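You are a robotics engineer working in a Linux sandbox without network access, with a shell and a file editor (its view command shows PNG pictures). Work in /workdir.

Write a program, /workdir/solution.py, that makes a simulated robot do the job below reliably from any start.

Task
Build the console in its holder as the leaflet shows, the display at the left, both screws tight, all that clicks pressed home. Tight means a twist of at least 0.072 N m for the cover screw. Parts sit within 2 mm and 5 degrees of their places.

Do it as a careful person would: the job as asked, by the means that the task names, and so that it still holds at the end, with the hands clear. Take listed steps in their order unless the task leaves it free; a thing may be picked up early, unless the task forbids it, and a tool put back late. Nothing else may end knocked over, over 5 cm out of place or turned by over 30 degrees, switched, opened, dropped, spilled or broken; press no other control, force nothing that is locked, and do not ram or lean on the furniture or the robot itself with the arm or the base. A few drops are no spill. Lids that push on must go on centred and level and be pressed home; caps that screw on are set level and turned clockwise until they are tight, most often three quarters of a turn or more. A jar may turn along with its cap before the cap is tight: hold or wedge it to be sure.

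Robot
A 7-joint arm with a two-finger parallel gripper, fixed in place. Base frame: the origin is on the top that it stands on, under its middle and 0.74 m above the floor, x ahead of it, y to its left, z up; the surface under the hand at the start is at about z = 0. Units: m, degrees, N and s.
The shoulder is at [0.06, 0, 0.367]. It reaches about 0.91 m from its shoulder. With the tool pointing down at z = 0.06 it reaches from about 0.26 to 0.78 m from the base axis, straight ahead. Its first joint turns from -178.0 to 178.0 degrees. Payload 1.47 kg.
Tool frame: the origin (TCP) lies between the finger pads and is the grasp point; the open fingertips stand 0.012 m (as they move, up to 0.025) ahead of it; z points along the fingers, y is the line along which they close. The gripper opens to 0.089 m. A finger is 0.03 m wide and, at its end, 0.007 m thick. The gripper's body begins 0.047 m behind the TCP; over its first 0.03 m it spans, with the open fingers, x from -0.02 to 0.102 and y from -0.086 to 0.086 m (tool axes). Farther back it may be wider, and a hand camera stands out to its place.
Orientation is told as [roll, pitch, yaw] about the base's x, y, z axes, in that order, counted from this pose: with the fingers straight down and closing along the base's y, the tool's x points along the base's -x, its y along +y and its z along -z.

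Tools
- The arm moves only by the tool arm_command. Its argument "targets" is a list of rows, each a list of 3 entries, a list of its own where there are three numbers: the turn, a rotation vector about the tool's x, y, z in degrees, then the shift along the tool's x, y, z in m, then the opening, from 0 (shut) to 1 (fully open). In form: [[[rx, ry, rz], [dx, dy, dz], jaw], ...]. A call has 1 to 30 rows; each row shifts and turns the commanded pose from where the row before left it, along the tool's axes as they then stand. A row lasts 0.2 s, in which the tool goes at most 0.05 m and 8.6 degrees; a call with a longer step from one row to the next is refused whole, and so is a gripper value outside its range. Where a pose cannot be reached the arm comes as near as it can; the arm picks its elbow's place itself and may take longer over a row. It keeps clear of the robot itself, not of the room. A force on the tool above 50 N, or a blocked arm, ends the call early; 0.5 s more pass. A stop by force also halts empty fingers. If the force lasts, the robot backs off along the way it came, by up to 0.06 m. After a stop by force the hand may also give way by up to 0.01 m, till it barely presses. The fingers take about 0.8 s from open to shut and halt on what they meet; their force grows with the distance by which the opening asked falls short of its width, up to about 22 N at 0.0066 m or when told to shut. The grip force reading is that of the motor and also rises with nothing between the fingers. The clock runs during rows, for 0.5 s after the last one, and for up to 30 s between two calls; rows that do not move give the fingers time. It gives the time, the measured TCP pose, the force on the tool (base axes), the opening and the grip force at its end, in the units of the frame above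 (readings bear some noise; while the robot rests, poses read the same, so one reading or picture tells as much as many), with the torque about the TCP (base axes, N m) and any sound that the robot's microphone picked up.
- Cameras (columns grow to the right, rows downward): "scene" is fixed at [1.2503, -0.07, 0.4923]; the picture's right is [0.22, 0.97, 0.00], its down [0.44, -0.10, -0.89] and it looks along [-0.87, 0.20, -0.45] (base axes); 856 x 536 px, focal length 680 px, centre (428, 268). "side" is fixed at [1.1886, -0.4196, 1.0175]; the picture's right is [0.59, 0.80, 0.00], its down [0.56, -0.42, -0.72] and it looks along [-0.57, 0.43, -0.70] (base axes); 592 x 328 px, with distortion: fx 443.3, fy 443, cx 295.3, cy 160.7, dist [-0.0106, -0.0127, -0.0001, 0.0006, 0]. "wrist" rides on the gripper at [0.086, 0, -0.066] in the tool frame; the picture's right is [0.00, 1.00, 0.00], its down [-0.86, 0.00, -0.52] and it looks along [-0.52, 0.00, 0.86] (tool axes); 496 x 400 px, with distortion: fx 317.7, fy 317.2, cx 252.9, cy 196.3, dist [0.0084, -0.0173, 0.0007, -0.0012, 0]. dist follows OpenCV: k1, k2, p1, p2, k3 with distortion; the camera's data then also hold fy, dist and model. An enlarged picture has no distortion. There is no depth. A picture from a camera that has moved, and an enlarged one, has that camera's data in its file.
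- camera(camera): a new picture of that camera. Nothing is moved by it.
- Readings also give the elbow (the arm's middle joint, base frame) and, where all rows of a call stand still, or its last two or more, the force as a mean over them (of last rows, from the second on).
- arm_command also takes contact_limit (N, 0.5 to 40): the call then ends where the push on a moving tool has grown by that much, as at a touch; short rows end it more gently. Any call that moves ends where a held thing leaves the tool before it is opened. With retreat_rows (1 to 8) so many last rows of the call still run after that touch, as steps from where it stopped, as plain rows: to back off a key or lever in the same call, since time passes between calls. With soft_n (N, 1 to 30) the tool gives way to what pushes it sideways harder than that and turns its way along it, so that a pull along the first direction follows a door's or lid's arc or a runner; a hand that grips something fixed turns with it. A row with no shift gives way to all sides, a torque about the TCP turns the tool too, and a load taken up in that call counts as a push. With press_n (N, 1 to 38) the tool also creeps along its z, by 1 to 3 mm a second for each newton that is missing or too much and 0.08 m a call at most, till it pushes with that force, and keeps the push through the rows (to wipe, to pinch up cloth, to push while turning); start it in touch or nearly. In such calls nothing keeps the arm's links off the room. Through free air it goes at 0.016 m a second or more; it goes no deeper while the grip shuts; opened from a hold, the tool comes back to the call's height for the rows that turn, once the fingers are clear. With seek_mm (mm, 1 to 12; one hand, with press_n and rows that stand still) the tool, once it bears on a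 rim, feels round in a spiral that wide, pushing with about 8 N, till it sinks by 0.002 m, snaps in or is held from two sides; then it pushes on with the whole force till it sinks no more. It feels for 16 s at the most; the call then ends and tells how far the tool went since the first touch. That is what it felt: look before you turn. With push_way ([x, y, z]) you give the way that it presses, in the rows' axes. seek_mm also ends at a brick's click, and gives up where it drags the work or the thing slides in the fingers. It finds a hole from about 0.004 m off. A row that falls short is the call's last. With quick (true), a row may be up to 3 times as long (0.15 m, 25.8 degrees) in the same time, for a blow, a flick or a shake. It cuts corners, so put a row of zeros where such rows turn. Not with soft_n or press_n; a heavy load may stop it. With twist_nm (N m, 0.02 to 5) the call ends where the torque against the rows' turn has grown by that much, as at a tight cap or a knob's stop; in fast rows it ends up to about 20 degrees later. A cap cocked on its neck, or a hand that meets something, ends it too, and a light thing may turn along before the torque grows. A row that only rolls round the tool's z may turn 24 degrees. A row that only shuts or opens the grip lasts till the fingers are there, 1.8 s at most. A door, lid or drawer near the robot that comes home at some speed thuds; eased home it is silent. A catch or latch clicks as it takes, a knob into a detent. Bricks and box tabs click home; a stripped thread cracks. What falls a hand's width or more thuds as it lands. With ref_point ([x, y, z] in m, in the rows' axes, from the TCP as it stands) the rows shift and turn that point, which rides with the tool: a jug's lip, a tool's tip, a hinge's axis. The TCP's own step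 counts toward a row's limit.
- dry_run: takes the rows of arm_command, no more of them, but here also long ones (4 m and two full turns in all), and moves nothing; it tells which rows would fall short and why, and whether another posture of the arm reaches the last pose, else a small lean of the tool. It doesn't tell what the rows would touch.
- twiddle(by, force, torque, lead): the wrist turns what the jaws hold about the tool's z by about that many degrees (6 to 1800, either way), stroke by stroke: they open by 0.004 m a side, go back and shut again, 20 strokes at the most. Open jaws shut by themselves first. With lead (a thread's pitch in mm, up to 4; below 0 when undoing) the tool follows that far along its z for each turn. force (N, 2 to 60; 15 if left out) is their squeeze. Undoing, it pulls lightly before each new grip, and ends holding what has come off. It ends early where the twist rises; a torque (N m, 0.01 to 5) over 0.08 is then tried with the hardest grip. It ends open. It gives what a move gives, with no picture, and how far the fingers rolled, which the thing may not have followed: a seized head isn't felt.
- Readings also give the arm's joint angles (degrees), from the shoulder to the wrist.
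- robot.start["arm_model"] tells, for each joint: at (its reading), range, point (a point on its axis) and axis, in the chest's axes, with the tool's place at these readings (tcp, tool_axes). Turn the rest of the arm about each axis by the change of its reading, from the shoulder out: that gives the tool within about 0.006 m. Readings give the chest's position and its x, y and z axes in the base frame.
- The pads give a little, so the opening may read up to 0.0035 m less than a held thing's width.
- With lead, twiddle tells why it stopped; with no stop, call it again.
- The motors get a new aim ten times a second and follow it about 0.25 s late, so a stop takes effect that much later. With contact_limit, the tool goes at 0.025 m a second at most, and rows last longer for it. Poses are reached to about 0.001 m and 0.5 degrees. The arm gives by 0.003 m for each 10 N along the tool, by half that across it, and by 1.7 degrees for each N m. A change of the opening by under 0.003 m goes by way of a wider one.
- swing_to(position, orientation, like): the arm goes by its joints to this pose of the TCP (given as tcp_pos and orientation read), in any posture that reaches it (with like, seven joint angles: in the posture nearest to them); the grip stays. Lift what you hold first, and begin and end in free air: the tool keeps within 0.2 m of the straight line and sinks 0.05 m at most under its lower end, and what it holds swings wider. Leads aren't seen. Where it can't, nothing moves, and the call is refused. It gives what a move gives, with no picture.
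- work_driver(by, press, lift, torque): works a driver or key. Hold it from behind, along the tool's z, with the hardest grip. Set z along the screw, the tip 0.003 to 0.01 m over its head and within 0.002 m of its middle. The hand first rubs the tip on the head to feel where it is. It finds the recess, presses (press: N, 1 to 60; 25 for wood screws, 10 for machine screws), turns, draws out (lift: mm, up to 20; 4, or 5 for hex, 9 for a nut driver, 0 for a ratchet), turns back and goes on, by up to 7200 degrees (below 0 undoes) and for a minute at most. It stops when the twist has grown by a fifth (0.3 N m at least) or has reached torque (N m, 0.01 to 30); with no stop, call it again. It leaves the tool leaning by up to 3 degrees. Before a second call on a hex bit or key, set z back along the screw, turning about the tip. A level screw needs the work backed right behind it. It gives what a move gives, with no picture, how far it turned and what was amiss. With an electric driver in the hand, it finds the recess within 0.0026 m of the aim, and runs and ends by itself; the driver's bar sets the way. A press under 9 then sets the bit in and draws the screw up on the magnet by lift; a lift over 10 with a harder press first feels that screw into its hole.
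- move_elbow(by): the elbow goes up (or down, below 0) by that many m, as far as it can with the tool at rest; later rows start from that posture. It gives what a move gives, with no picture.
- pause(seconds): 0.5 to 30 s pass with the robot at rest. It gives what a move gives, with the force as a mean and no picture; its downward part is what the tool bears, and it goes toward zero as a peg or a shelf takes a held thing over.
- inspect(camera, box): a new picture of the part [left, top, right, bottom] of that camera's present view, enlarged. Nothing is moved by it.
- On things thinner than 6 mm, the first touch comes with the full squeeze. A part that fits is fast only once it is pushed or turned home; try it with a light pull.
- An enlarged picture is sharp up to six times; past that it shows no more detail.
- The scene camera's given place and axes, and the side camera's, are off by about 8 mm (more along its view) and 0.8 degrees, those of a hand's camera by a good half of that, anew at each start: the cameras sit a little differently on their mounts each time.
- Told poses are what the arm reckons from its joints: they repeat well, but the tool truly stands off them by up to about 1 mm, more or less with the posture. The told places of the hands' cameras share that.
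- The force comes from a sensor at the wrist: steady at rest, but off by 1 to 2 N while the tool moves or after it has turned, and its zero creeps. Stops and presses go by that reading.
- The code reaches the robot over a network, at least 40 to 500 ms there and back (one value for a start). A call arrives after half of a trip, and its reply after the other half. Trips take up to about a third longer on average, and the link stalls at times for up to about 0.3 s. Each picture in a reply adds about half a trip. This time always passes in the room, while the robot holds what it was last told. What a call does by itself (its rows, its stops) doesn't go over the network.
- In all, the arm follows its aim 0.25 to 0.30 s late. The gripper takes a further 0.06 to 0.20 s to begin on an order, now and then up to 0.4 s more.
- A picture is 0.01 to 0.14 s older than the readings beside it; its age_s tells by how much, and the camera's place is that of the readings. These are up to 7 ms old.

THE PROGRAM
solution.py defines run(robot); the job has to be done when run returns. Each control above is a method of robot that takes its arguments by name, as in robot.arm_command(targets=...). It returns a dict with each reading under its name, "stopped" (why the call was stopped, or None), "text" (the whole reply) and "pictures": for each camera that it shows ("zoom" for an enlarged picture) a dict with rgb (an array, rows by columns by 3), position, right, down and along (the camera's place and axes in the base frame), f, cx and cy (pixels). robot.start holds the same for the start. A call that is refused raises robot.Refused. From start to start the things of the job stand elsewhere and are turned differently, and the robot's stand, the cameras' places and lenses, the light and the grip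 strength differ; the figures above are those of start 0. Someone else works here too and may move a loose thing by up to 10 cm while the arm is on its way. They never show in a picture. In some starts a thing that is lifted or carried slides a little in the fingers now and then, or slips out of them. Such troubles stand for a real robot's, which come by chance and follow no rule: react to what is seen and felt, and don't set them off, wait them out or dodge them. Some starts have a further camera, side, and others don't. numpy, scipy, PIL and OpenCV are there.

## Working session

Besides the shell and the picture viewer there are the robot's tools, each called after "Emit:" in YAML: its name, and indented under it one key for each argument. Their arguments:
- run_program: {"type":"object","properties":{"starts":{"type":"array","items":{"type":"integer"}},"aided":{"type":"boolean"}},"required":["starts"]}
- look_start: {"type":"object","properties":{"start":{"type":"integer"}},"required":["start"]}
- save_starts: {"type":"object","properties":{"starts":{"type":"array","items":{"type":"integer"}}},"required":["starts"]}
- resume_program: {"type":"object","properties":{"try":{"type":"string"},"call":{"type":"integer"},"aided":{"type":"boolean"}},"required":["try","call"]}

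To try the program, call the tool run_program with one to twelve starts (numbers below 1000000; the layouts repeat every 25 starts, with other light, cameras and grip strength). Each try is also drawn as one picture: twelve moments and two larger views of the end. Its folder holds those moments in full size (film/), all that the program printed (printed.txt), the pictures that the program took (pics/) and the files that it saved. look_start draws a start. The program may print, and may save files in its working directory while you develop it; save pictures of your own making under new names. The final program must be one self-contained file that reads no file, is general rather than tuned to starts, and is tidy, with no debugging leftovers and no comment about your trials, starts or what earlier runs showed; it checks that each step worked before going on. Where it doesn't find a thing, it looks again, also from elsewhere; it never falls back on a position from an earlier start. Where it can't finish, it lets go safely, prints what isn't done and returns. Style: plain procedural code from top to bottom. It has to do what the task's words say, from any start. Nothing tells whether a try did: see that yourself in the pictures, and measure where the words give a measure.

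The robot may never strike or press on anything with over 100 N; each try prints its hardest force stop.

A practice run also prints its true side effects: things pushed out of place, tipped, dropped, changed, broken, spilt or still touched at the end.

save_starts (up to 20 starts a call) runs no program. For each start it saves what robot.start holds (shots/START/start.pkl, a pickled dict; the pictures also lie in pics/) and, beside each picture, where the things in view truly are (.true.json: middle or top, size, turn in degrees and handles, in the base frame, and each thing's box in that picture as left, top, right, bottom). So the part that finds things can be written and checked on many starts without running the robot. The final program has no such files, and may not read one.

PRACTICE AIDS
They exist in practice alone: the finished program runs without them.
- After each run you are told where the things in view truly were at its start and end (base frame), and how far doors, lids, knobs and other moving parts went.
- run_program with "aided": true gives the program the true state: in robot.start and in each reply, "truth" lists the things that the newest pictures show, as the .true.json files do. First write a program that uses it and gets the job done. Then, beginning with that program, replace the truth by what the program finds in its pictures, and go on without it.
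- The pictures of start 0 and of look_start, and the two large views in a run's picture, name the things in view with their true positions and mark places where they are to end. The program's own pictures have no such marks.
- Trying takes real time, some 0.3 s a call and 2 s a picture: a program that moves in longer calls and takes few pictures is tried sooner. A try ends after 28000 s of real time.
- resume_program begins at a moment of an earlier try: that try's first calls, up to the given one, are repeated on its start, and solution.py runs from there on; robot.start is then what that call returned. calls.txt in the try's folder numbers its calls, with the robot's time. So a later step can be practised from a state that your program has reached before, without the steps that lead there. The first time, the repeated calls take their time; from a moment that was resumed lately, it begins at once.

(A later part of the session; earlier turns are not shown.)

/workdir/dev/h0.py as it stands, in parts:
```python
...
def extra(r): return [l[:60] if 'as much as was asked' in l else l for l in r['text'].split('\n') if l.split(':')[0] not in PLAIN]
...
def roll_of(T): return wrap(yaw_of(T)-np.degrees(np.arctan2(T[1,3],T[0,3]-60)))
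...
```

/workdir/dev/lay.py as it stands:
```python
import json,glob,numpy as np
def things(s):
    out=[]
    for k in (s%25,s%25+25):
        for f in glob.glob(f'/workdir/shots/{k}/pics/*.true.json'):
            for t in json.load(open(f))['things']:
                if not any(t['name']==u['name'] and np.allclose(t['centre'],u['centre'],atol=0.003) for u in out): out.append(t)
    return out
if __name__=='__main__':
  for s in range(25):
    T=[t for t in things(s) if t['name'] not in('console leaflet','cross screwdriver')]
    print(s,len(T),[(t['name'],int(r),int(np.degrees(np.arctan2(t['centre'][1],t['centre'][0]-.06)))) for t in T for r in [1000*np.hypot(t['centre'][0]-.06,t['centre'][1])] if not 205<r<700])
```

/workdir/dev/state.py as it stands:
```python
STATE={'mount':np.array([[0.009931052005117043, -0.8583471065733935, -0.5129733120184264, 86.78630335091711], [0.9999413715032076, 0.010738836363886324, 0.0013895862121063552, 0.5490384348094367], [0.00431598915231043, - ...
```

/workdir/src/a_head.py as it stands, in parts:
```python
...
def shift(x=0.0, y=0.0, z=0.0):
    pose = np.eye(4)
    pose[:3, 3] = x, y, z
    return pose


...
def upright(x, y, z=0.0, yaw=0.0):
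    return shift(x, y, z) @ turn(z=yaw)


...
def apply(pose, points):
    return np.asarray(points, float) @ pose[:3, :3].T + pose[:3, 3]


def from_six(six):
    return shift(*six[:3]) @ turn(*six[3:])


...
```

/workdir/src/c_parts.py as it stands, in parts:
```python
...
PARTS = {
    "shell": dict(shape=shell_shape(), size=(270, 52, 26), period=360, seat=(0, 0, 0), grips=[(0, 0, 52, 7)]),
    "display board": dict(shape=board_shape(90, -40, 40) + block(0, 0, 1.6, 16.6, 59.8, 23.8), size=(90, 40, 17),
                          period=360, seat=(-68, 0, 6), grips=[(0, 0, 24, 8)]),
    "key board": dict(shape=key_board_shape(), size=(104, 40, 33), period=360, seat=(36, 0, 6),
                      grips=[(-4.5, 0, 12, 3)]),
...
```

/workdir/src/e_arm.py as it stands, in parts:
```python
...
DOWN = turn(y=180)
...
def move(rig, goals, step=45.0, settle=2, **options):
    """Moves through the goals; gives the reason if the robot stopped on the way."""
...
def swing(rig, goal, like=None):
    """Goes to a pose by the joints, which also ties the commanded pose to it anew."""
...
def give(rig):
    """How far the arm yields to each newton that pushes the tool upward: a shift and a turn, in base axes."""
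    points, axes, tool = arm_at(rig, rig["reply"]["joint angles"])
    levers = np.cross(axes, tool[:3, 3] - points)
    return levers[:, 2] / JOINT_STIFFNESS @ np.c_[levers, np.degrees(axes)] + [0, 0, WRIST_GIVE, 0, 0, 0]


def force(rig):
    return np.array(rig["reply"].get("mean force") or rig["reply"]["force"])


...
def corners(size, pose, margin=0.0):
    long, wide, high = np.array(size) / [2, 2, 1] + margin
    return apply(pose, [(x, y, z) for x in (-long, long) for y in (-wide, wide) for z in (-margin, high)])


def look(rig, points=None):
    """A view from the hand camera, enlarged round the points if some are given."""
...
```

Emit:
resume_program:
  try: "022_start12"
  call: 481

```text
start 12: the program ran to its end; ended at 621 s after 2 calls; force stops 0; side effects: cs driver is still touched; picture: runs/023_start12/film.png
truly, at the start (base frame, m): console shell middle [0.265, 0.412, 0.013], turned 1.0 degrees; display board middle [0.313, 0.076, 0.008], turned -65.0 degrees; key board middle [-0.031, 0.256, 0.017], turned -104.0 degrees; console cover middle [0.586, 0.377, 0.013], turned 3.0 degrees; green button middle [0.668, 0.206, 0.011], turned -65.0 degrees; yellow button middle [0.477, 0.085, 0.011], turned -32.0 degrees; red button middle [0.494, 0.173, 0.011], turned -150.0 degrees; cover screw middle [0.525, 0.137, 0.009], turned 84.0 degrees; cover screw middle [0.616, 0.148, 0.009], turned -4.0 degrees; beeper middle [0.12, 0.35, 0.008], turned 32.0 degrees; display window middle [0.199, 0.277, 0.005], turned -102.0 degrees; speed knob middle [0.442, 0.127, 0.008], turned -131.0 degrees; safety tag middle [0.61, 0.215, 0.012], turned -148.0 degrees; console leaflet middle [0.349, 0.61, 0.133], turned 1.0 degrees
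truly, at the end (base frame, m): console shell middle [0.419, 0.25, 0.021], turned 0.0 degrees; display board middle [0.351, 0.249, 0.023], turned 0.0 degrees; key board middle [0.455, 0.249, 0.032], turned 0.0 degrees; console cover middle [0.419, 0.249, 0.03], turned 0.0 degrees; green button middle [0.419, 0.249, 0.033], turned -90.0 degrees; yellow button middle [0.411, 0.085, 0.011], turned -65.0 degrees; red button middle [0.461, 0.249, 0.033], turned -165.0 degrees; cover screw middle [0.295, 0.25, 0.032], turned -68.0 degrees; cover screw middle [0.543, 0.25, 0.037], turned -129.0 degrees; display window middle [0.199, 0.277, 0.005], turned -102.0 degrees; speed knob middle [0.442, 0.127, 0.008], turned -131.0 degrees; safety tag middle [0.61, 0.215, 0.012], turned -148.0 degrees; cross screwdriver middle [0.295, 0.252, 0.141], turned 114.0 degrees; console leaflet middle [0.349, 0.61, 0.133], turned 1.0 degrees
time: 620.8
tcp_pos: [0.2963, 0.2493, 0.2137]
orientation: [0.0, 0.2, -64.2]
force: [0.0, 0.3, 0.2]
wrist_torque: [-0.02, -0.06, -0.01]
width: 0.0315
finger_force: 23.5
joint angles: [38.9, -13.9, 7.8, 152.0, 3.0, 41.8, -71.6]
elbow: [0.0399, -0.0068, 0.664]
joints allow a turn about the tool's z of: [280.0, -110.0]
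chest position: [0.0, 0.0, 0.367]
chest axes: [[1.0, 0.0, 0.0], [0.0, 1.0, 0.0], [0.0, 0.0, 1.0]]
stopped in row 10: the torque grew by the amount asked; the commanded pose is now the measured one
```

```bash
cd /workdir && sed -i '/^def job/,$d' dev/p2.py; cat >> dev/p2.py <<'E'
def job(rig):
        rig.update(STATE); rig['opening']=0; name='left screw'; tare=np.array([0,0,-.8])
        P=rig['built']['cover']@shift(PARTS[name]['seat'][0],0,11); b=np.degrees(np.arctan2(P[1,3],P[0,3]-60)); top=P[2,3]+17.5; c=P[:2,3]+[0,.3]
        A=lambda roll,z:upright(*c,top+176+z,b+roll+180)@DOWN
        def tell(tag): r=rig['reply']; print('  ',tag,'%.1f'%roll_of(rig['tool']),apply(rig['tool'],[0,0,176])-[*P[:2,3],top],force(rig)-tare,r['wrist_torque'],r['width'],r['stopped'] and r['stopped'][:12],*[l for l in extra(r) if 'heard' in l])
        def pressed(T,f): return shift(*T[:3,3])@from_six(-give(rig)*(f-np.array([2,2,0,2,2,2])))@shift(*-T[:3,3])@T
        roll=roll_of(rig['tool']); z=-6.9; move(rig,[A(roll,z+6)]); roll+=90; swing(rig,A(roll,z+6)); move(rig,[A(roll,z)]); move(rig,[pressed(A(roll,z),8)]); tell('in'); TAG[0]='t'
        n=0;tot=0
        while roll>-160 and n<22:
            a=150 if tot==0 else 3 if n else 5; tot+=a
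            roll-=a; z-=a*.8/360*(n==0); move(rig,[pressed(A(roll,z),8)]); tell(tot)
            if n or rig['reply']['wrist_torque'][2]>.05:
                n+=1
                if n%4==1: look(rig,corners((9,9,20),shift(z=10)@P,8)); look(rig)
        move(rig,[shift(z=20)@rig['tool']],step=8); tell('out'); look(rig)
E
python dev/mk.py 12 p1 state p2 >/dev/null
```

```text
(no output)
```

Emit:
resume_program:
  try: "022_start12"
  call: 481

```text
start 12: the program ran to its end; ended at 684 s after 58 calls; force stops 0; side effects: cs driver is still touched; picture: runs/024_start12/film.png
truly, at the start (base frame, m): console shell middle [0.265, 0.412, 0.013], turned 1.0 degrees; display board middle [0.313, 0.076, 0.008], turned -65.0 degrees; key board middle [-0.031, 0.256, 0.017], turned -104.0 degrees; console cover middle [0.586, 0.377, 0.013], turned 3.0 degrees; green button middle [0.668, 0.206, 0.011], turned -65.0 degrees; yellow button middle [0.477, 0.085, 0.011], turned -32.0 degrees; red button middle [0.494, 0.173, 0.011], turned -150.0 degrees; cover screw middle [0.525, 0.137, 0.009], turned 84.0 degrees; cover screw middle [0.616, 0.148, 0.009], turned -4.0 degrees; beeper middle [0.12, 0.35, 0.008], turned 32.0 degrees; display window middle [0.199, 0.277, 0.005], turned -102.0 degrees; speed knob middle [0.442, 0.127, 0.008], turned -131.0 degrees; safety tag middle [0.61, 0.215, 0.012], turned -148.0 degrees; console leaflet middle [0.349, 0.61, 0.133], turned 1.0 degrees
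truly, at the end (base frame, m): console shell middle [0.418, 0.251, 0.031], turned -1.0 degrees; display board middle [0.35, 0.251, 0.039], turned 0.0 degrees; key board middle [0.454, 0.25, 0.039], turned -1.0 degrees; console cover middle [0.418, 0.25, 0.04], turned -1.0 degrees; green button middle [0.418, 0.25, 0.044], turned -91.0 degrees; yellow button middle [0.411, 0.085, 0.011], turned -65.0 degrees; red button middle [0.46, 0.25, 0.04], turned -165.0 degrees; cover screw middle [0.295, 0.252, 0.052], turned 10.0 degrees; cover screw middle [0.543, 0.25, 0.037], turned -129.0 degrees; display window middle [0.199, 0.277, 0.005], turned -102.0 degrees; speed knob middle [0.442, 0.127, 0.008], turned -131.0 degrees; safety tag middle [0.61, 0.215, 0.012], turned -148.0 degrees; cross screwdriver middle [0.295, 0.248, 0.16], turned -88.0 degrees; console leaflet middle [0.349, 0.61, 0.133], turned 1.0 degrees
[-0.08, -0.12, -0.01] 0.0315 None
   200 -40.7 [ 0.    0.63 -7.22] [-0.01  0.31  7.76] [-0.07, -0.13, 0.0] 0.0315 None
   205 -45.5 [ 0.03  0.66 -7.22] [0.08 0.27 7.83] [-0.08, -0.11, 0.0] 0.0315 None
   210 -50.5 [-0.12  0.77 -7.22] [-0.62 -0.28  8.64] [-0.15, 0.01, 0.0] 0.0315 None
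   215 -55.5 [-0.21  0.61 -7.22] [-0.22  0.35  8.  ] [-0.04, -0.08, 0.0] 0.0315 None
   220 -60.7 [-0.13  0.86 -7.22] [-0.69  0.11  8.33] [-0.12, -0.05, 0.01] 0.0315 None
   225 -65.7 [-0.15  1.05 -7.42] [-0.61  0.34  8.13] [-0.06, -0.1, 0.05] 0.0315 None
   230 -70.7 [-0.14  0.88 -7.42] [-0.04  0.38  7.86] [-0.07, -0.12, 0.07] 0.0315 None
   233 -73.5 [-0.26  0.96 -7.42] [-0.03  0.16  8.02] [-0.07, -0.11, 0.09] 0.0315 None
   236 -76.4 [-0.12  1.11 -7.42] [-0.05  0.6   7.8 ] [-0.08, -0.08, 0.11] 0.0315 None
   239 -79.3 [-0.35  1.08 -7.42] [-0.7  -0.22  8.71] [-0.15, 0.02, 0.12] 0.0315 None
   242 -82.5 [-0.13  1.28 -7.42] [-0.09  0.33  7.92] [-0.06, -0.11, 0.14] 0.0315 None
   245 -85.5 [-0.2   1.25 -7.32] [0.03 0.24 7.88] [-0.08, -0.13, 0.16] 0.0315 None
   248 -88.0 [-0.02  1.09 -7.32] [-1.09  0.25  8.74] [-0.08, 0.1, 0.18] 0.0315 None
   251 -91.5 [ 0.12  1.17 -7.32] [-0.58  0.87  7.85] [0.03, -0.02, 0.21] 0.0315 None
   254 -94.3 [ 0.03  1.41 -7.32] [-0.22  0.44  7.8 ] [-0.03, -0.07, 0.22] 0.0315 None
   257 -97.3 [-0.01  1.32 -7.32] [-1.13  0.31  8.78] [-0.06, 0.09, 0.24] 0.0315 None
   260 -99.9 [-0.01  1.39 -7.32] [-0.27  0.76  7.89] [-0.01, -0.05, 0.26] 0.0315 None
   263 -103.1 [ 0.33  1.62 -7.22] [-0.42  0.73  7.92] [0.01, -0.01, 0.29] 0.0315 None
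   266 -106.0 [ 0.23  1.48 -7.22] [-0.53  0.92  7.94] [0.01, 0.0, 0.3] 0.0315 None
   269 -109.4 [-0.14  1.42 -7.32] [0.01 0.82 7.71] [0.05, 0.01, 0.34] 0.0315 None
   272 -112.0 [ 0.11  1.83 -7.42] [-0.25  0.68  7.79] [0.02, -0.05, 0.35] 0.0315 None
   275 -114.8 [ 0.1   1.91 -7.42] [-0.39  0.62  8.  ] [0.04, 0.0, 0.36] 0.0315 None
   278 -118.0 [ 0.05  1.63 -7.42] [-0.25  0.82  7.76] [0.04, -0.13, 0.36] 0.0315 None
   281 -121.0 [ 0.06  1.55 -7.42] [0.12 0.26 8.12] [-0.06, -0.11, 0.4] 0.0315 None
   284 -123.7 [ 0.17  1.29 -7.42] [-0.42  0.84  7.96] [0.0, -0.05, 0.41] 0.0315 None
   287 -126.7 [ 0.24  1.51 -7.52] [-0.35  0.74  8.1 ] [0.02, -0.04, 0.44] 0.0315 None
   290 -129.8 [ 0.11  1.46 -7.52] [-0.09  0.46  8.16] [-0.07, -0.09, 0.46] 0.0315 None
   293 -132.5 [ 0.09  1.42 -7.52] [-0.48  0.83  8.08] [0.03, -0.01, 0.48] 0.0315 None
   out -132.3 [-0.34  1.33 12.88] [-0.49  0.23 -1.03] [-0.07, -0.02, 0.01] 0.0319 None
```

```bash
cd /workdir && head -n -20 runs/024*/printed.txt | cut -c1-135; python dev/v2.py 024 . 6 .65
```

```text
   in 158.9 [-0.04  0.8  -6.92] [-0.54 -0.31  8.45] [-0.01, 0.02, 0.0] 0.0315 None
   150 9.3 [ 0.07  0.4  -7.22] [-0.35  0.6   7.78] [-0.02, -0.07, -0.02] 0.0315 None
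   155 4.2 [ 0.14  0.46 -7.22] [-0.53 -0.04  8.34] [-0.06, -0.1, -0.01] 0.0315 None
   160 -0.9 [ 0.38  0.36 -7.22] [-0.52 -0.33  8.54] [-0.16, 0.0, -0.02] 0.0315 None
   165 -5.6 [ 0.34  0.42 -7.22] [-0.03  0.48  7.69] [-0.05, -0.1, -0.01] 0.0315 None
   170 -10.5 [ 0.04  0.46 -7.22] [-0.05  0.3   7.82] [-0.05, -0.11, -0.02] 0.0315 None
   175 -15.6 [ 0.1   0.39 -7.22] [-0.39  0.02  8.19] [-0.09, -0.09, -0.01] 0.0315 None
   180 -20.6 [ 0.18  0.38 -7.22] [-0.12  0.25  7.72] [-0.04, -0.13, -0.02] 0.0315 None
   185 -25.6 [ 0.05  0.47 -7.42] [0.13 0.26 7.71] [-0.1, -0.14, -0.02] 0.0315 None
   190 -30.4 [ 0.17  0.63 -7.22] [-1.26  0.48  8.6 ] [-0.09, 0.11, -0.02] 0.0315 None
   195 -35.4 [-0.02  0.5  -7.22] [0.02 0.22 7.65] [-0.08, -0.12, -0.01] 0.0315 None
   200 -40.7 [ 0.    0.63 -7.22] [-0.01  0.31  7.76] [-0.07, -0.13, 0.0] 0.0315 None
   205 -45.5 [ 0.03  0.66 -7.22] [0.08 0.27 7.83] [-0.08, -0.11, 0.0] 0.0315 None
   210 -50.5 [-0.12  0.77 -7.22] [-0.62 -0.28  8.64] [-0.15, 0.01, 0.0] 0.0315 None
   215 -55.5 [-0.21  0.61 -7.22] [-0.22  0.35  8.  ] [-0.04, -0.08, 0.0] 0.0315 None
   220 -60.7 [-0.13  0.86 -7.22] [-0.69  0.11  8.33] [-0.12, -0.05, 0.01] 0.0315 None
   225 -65.7 [-0.15  1.05 -7.42] [-0.61  0.34  8.13] [-0.06, -0.1, 0.05] 0.0315 None
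   230 -70.7 [-0.14  0.88 -7.42] [-0.04  0.38  7.86] [-0.07, -0.12, 0.07] 0.0315 None
   233 -73.5 [-0.26  0.96 -7.42] [-0.03  0.16  8.02] [-0.07, -0.11, 0.09] 0.0315 None
   236 -76.4 [-0.12  1.11 -7.42] [-0.05  0.6   7.8 ] [-0.08, -0.08, 0.11] 0.0315 None
13
```

View /workdir/view/m1.jpg

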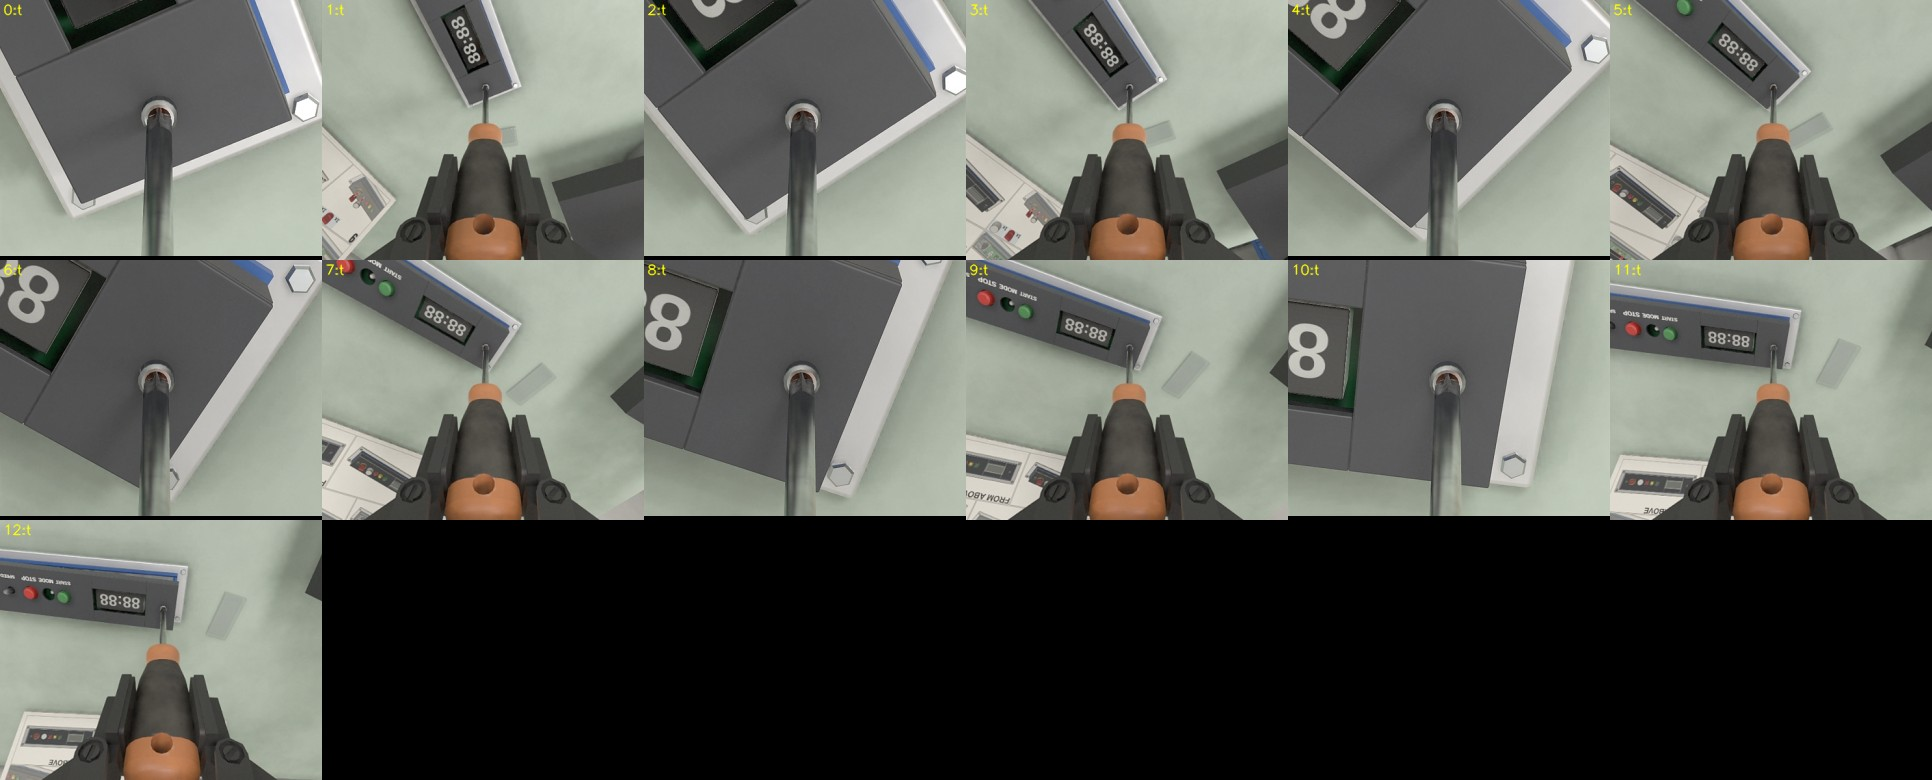

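```bash
cd /workdir; ls; ls src dev runs; wc -l src/* dev/*.py; cat src/a_head.py src/b_shape.py src/c_parts.py
```

```text
dev
pics
runs
shots
solution.py
src
start0
view
dev:
e1.py
e2.py
e3.py
e4.py
h0.py
lay.py
lib0.py
mk.py
montage.py
p1.py
p2.py
p2a.py
p2b.py
p2c.py
pm.py
showlog.py
st.py
state.py
t1.py
t10.py
t11.py
t12.py
t13.py
t2.py
t3.py
t4.py
t5.py
t6.py
t7.py
t8.py
t9.py
top.py
v2.py
vis.py

runs:
003_start3
004_start3
005_start8
006_start3
006_start8
007_start3
007_start8
008_start12
009_start12
010_start12
011_start12
012_start12
013_start12
014_start12
015_start12
016_start12
017_start12
018_start12
019_start12
020_start12
021_start12
022_start12
023_start12
024_start12

src:
a_head.py
b_shape.py
c_parts.py
d_fit.py
e_arm.py
f_route.py
    62 src/a_head.py
    57 src/b_shape.py
   125 src/c_parts.py
   208 src/d_fit.py
   214 src/e_arm.py
   135 src/f_route.py
    23 dev/e1.py
    26 dev/e2.py
    53 dev/e3.py
    36 dev/e4.py
    43 dev/h0.py
    12 dev/lay.py
    76 dev/lib0.py
    20 dev/mk.py
    15 dev/montage.py
    88 dev/p1.py
    34 dev/p2.py
    20 dev/p2a.py
    35 dev/p2b.py
    48 dev/p2c.py
    38 dev/pm.py
     8 dev/showlog.py
     6 dev/st.py
     2 dev/state.py
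    14 dev/t1.py
     7 dev/t10.py
    11 dev/t11.py
     9 dev/t12.py
     9 dev/t13.py
    36 dev/t2.py
    25 dev/t3.py
    12 dev/t4.py
    52 dev/t5.py
    22 dev/t6.py
     7 dev/t7.py
    10 dev/t8.py
    22 dev/t9.py
    26 dev/top.py
    16 dev/v2.py
    77 dev/vis.py
  1739 total
"""Builds the console in its holder, step by step as the leaflet shows.

Lengths are in millimetres and angles in degrees. A pose is a 4 x 4 matrix. A part's own
frame has its origin in the middle of its foot, with x along the console, toward its right.
"""
import cv2
import numpy as np
from scipy.spatial.transform import Rotation


# ---------------------------------------------------------------- poses

def shift(x=0.0, y=0.0, z=0.0):
    pose = np.eye(4)
    pose[:3, 3] = x, y, z
    return pose


def turn(x=0.0, y=0.0, z=0.0):
    pose = np.eye(4)
    pose[:3, :3] = cv2.Rodrigues(np.radians([float(x), float(y), float(z)]))[0]
    return pose


def upright(x, y, z=0.0, yaw=0.0):
    return shift(x, y, z) @ turn(z=yaw)


def inverse(pose):
    back = np.eye(4)
    back[:3, :3] = pose[:3, :3].T
    back[:3, 3] = -pose[:3, :3].T @ pose[:3, 3]
    return back


def apply(pose, points):
    return np.asarray(points, float) @ pose[:3, :3].T + pose[:3, 3]


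def from_six(six):
    return shift(*six[:3]) @ turn(*six[3:])


def to_six(pose):
    return np.r_[pose[:3, 3], Rotation.from_matrix(pose[:3, :3]).as_rotvec(degrees=True)]


def yaw_of(pose):
    return np.degrees(np.arctan2(pose[1, 0], pose[0, 0]))


def tilt_of(pose):
    return np.degrees(np.arccos(np.clip(pose[2, 2], -1, 1)))


def wrap(angle, period=360.0):
    return (angle + period / 2) % period - period / 2


def length(vector):
    return np.linalg.norm(vector, axis=-1)


# ---------------------------------------------------------------- shapes
# A shape is a list of items: edges that show in a picture ("edge"), round posts whose
# flanks show ("post"), and convex solids that hide what is behind them ("solid").

def line(a, b, gap=1.5):
    a, b = np.array(a, float), np.array(b, float)
    count = max(2, int(round(length(b - a) / gap)))
    points = a + np.outer((np.arange(count) + 0.5) / count, b - a)
    return [("edge", points, np.tile((b - a) / length(b - a), (count, 1)))]


def rectangle(x, y, z, long, wide, gap=1.5):
    corners = [(x + i * long / 2, y + j * wide / 2, z) for i, j in ((-1, -1), (1, -1), (1, 1), (-1, 1))]
    return sum((line(corners[i - 1], corners[i], gap) for i in range(4)), [])


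def circle(x, y, z, radius, count=32):
    angle = (np.arange(count) + 0.5) * 2 * np.pi / count
    cos, sin = np.cos(angle), np.sin(angle)
    return [("edge", np.c_[x + radius * cos, y + radius * sin, z + 0 * cos], np.c_[-sin, cos, 0 * cos])]


def solid_box(x, y, low, high, long, wide):
    limits = [x + long / 2, y + wide / 2, high, long / 2 - x, wide / 2 - y, -low]
    return [("solid", np.r_[np.eye(3), -np.eye(3)], np.array(limits, float))]


def solid_round(x, y, low, high, radius):
    angle = np.arange(20) * np.pi / 10
    normals = np.r_[np.c_[np.cos(angle), np.sin(angle), 0 * angle], [[0, 0, 1], [0, 0, -1]]]
    return [("solid", normals, np.r_[normals[:20] @ [x, y, 0] + 0.987 * radius, high, -low])]


def block(x, y, low, high, long, wide, gap=1.5):
    items = rectangle(x, y, low, long, wide, gap) + rectangle(x, y, high, long, wide, gap)
    for i, j in ((-1, -1), (1, -1), (1, 1), (-1, 1)):
        items += line((x + i * long / 2, y + j * wide / 2, low), (x + i * long / 2, y + j * wide / 2, high), gap)
    return items + solid_box(x, y, low, high, long, wide)


def post(x, y, low, high, radius, count=8):
    heights = low + (high - low) * (np.arange(count) + 0.5) / count
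    rings = np.array([(x, y, z, radius) for z in heights], float)
    return [("post", rings, np.array([0.0, 0.0, 1.0]))] + solid_round(x, y, low, high, radius)


def placed(shape, pose):
    """The same shape, taken to a pose."""
    items = []
    for kind, first, second in shape:
        if kind == "solid":
            items.append((kind, first @ pose[:3, :3].T, second + first @ pose[:3, :3].T @ pose[:3, 3]))
        else:
            items.append((kind, np.c_[apply(pose, first[:, :3]), first[:, 3:]], second @ pose[:3, :3].T))
    return items

# ---------------------------------------------------------------- the parts and the hand

def frame_walls(low, high, long, wide, thick):
    items = []
    for side in (-1, 1):
        items += solid_box(side * (long - thick) / 2, 0, low, high, thick, wide)
        items += solid_box(0, side * (wide - thick) / 2, low, high, long, thick)
    return items


def holder_shape():
    items = rectangle(0, 0, 0, 270.9, 52.9) + rectangle(0, 0, 3.7, 270.9, 52.9) + rectangle(0, 0, 5.8, 274.9, 56.9)
    items += rectangle(0, 0, 0, 280.9, 62.9) + rectangle(0, 0, 5.8, 280.9, 62.9)
    return items + frame_walls(0, 3.7, 280.9, 62.9, 5) + frame_walls(0, 5.8, 280.9, 62.9, 3)


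def shell_shape():
    items = rectangle(0, 0, 0, 270, 52) + rectangle(0, 0, 11.7, 270, 52) + rectangle(0, 0, 13.2, 264, 46)
    items += solid_box(0, 0, 0, 3, 270, 52) + frame_walls(0, 11.7, 270, 52, 3) + frame_walls(0, 13.2, 267, 49, 1.5)
    for x in (-124, 124):
        items += block(x, 0, 3, 25.5, 12, 24, 1) + circle(x, 0, 25.5, 3.1, 20)
    for x in (-108, -28, -11, 82):
        items += rectangle(x, 0, 6, 7.8, 38, 1) + post(x, 13, 6, 11, 2) + circle(x, 13, 13, 1.1, 12)
    return items + circle(102, 0, 8, 8.6, 48) + circle(102, 0, 8, 7.35, 48)


def board_shape(long, *holes):
    items = rectangle(0, 0, 1.6, long, 40) + rectangle(0, 0, 0, long, 40) + solid_box(0, 0, 0, 1.6, long, 40)
    return items + sum((circle(x, 13, 1.6, 2.55, 20) for x in holes), [])


def key_board_shape():
    items = board_shape(104, -47, 46) + block(32, 0, 1.6, 13, 13.9, 13.9) + post(32, 0, 13, 31.7, 3, 12)
    for x in (-36, -15, 6):
        items += block(x, 0, 1.6, 7.9, 11.8, 11.8) + post(x, 0, 7.9, 12.5, 2.55, 5) + circle(x, 0, 7.9, 2.55, 16)
    return items + circle(32, 0, 33.2, 1.8, 12)


def cover_shape():
    items = block(0, 0, 0, 20, 276.6, 58.6) + rectangle(-68, 0, 20, 66, 27.8) + circle(68, 0, 20, 4.5, 24)
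    for x in (0, 21, 42):
        items += circle(x, 0, 20, 7.85)
    items += circle(-124, 0, 20, 3.1, 24) + circle(124, 0, 20, 3.1, 24) + solid_round(101, 0, 20, 25, 11.95)
    return items + circle(101, 0, 20, 11.95, 48) + circle(101, 0, 25, 11.95, 48) + circle(101, 0, 25, 10.25, 48)


def turned_shape(radius, shoulder, *rings):
    """A round part: a cylinder up to its shoulder, and further rings as (radius, height)."""
    items = post(0, 0, 0, shoulder, radius, 12) + circle(0, 0, 0, radius, 40) + circle(0, 0, shoulder, radius, 40)
    return items + sum((circle(0, 0, z, r, int(8 + 3 * r)) + solid_round(0, 0, 0, z, r) for r, z in rings), [])


def screw_shape():
    items = post(0, 0, 0.5, 13.3, 2.5, 12) + circle(0, 0, 0.5, 2.5, 20) + post(0, 0, 13.3, 16.5, 4.5, 3)
    return items + sum((circle(0, 0, z, r) for r, z in ((4.5, 13.3), (4.5, 16.5), (3.64, 17.5), (2.86, 17.5))), [])


def window_shape():
    return block(0, 0, 2.5, 9.7, 72, 34) + rectangle(0, 0, 0, 65, 27)


def driver_shape():
    """The screwdriver, standing on its tip."""
    items = post(0, 0, 5, 16, 3, 10) + post(0, 0, 16, 103.3, 3, 24) + circle(0, 0, 16, 3, 16)
    for low, high, radius in ((109, 114, 13.2), (120, 127, 12.3), (148, 164, 15.9), (164, 196, 16.1)):
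        items += post(0, 0, low, high, radius, (high - low) * 2 // 3)
    items += solid_round(0, 0, 104, 205, 11) + circle(0, 0, 103.3, 3, 12)
    return items + circle(0, 0, 127.9, 12.3, 48) + circle(0, 0, 189.5, 16.1, 48)


def tip_reach(opening):
    """How far the fingertips stand ahead of the TCP; the fingers swing on arcs."""
    return np.sqrt(55 ** 2 - (opening / 2 - 9) ** 2) - 29.2


def finger_solids(opening):
    tip, items = tip_reach(opening), []
    for side in (-1, 1):
        items += solid_box(0, side * (opening / 2 + 3.5), tip - 45, tip, 33, 7.6)
        items += solid_box(0, side * (opening / 2 + 10), tip - 45, tip - 10, 19, 7)
        items += solid_box(0, side * (opening / 2 + 26), -60, tip - 37, 46, 48)
    return items


def open_fingers_shape():
    items = []
    for side in (-1, 1):
        items += line((16, side * 51.19, 8), (16, side * 51.19, 0), 0.7)
        items += line((15.3, side * 47.2, 11.75), (15.3, side * 50.4, 11.75), 0.3)
        items += line((11, side * 44.45, 12.5), (-11, side * 44.45, 12.5), 1)
        items += line((-14.93, side * 44.45, 7), (-14.93, side * 44.45, -15), 1)
        items += line((9, side * 57.39, -1), (9, side * 57.39, -18), 1)
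    return items


HOLDER = holder_shape()
HOLDER_FLOOR = 8.0
DRIVER_TIP = shift(101, 0, 3.4) @ turn(y=-85.8)
BUTTON = turned_shape(7, 17.6, (6.2, 19.8), (4, 20.7))

# size: the box round the part. period: the turn after which it is the same again (0: it is round).
# seat: its place in the shell. grips: (place along x, turn of the hand, width, height of the fingertips).
PARTS = {
    "shell": dict(shape=shell_shape(), size=(270, 52, 26), period=360, seat=(0, 0, 0), grips=[(0, 0, 52, 7)]),
    "display board": dict(shape=board_shape(90, -40, 40) + block(0, 0, 1.6, 16.6, 59.8, 23.8), size=(90, 40, 17),
                          period=360, seat=(-68, 0, 6), grips=[(0, 0, 24, 8)]),
    "key board": dict(shape=key_board_shape(), size=(104, 40, 33), period=360, seat=(36, 0, 6),
                      grips=[(-4.5, 0, 12, 3)]),
    "beeper": dict(shape=turned_shape(6.5, 15.1, (1.2, 15.8)), size=(13, 13, 16), period=0, seat=(102, 0, 3),
                   grips=[(0, 0, 13, 9)]),
    "green button": dict(shape=BUTTON, size=(14, 14, 21), period=0, seat=(0, 0, 15), grips=[(0, 0, 14, 8)]),
    "yellow button": dict(shape=BUTTON, size=(14, 14, 21), period=0, seat=(21, 0, 15), grips=[(0, 0, 14, 8)]),
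    "red button": dict(shape=BUTTON, size=(14, 14, 21), period=0, seat=(42, 0, 15), grips=[(0, 0, 14, 8)]),
    "cover": dict(shape=cover_shape(), size=(277, 59, 25), period=360, seat=(0, 0, 8), grips=[(0, 0, 58.6, 6)]),
    "left screw": dict(shape=screw_shape(), size=(9, 9, 18), period=0, seat=(-124, 0, 15), grips=[(0, 0, 9, 13.5)]),
    "right screw": dict(shape=screw_shape(), size=(9, 9, 18), period=0, seat=(124, 0, 15), grips=[(0, 0, 9, 13.5)]),
    "window": dict(shape=window_shape(), size=(72, 34, 10), period=180, seat=(-68, 0, 25.5), grips=[(0, 0, 34, 3.6)]),
    "knob": dict(shape=turned_shape(11.9, 15, (11.3, 15.8)), size=(24, 24, 16), period=0, seat=(68, 0, 29),
                 grips=[(0, 0, 24, 6)]),
    "safety tag": dict(shape=turned_shape(9, 7.1) + block(0, 0, 7.1, 23.3, 18.2, 5.8), size=(19, 18, 24),
                       period=180, seat=(101, 0, 28), grips=[(0, 0, 6, 10)]),
    "driver": dict(shape=placed(driver_shape(), DRIVER_TIP), size=(206, 33, 32), period=360, grips=[(22, 0, 6, 2)]),
}
```

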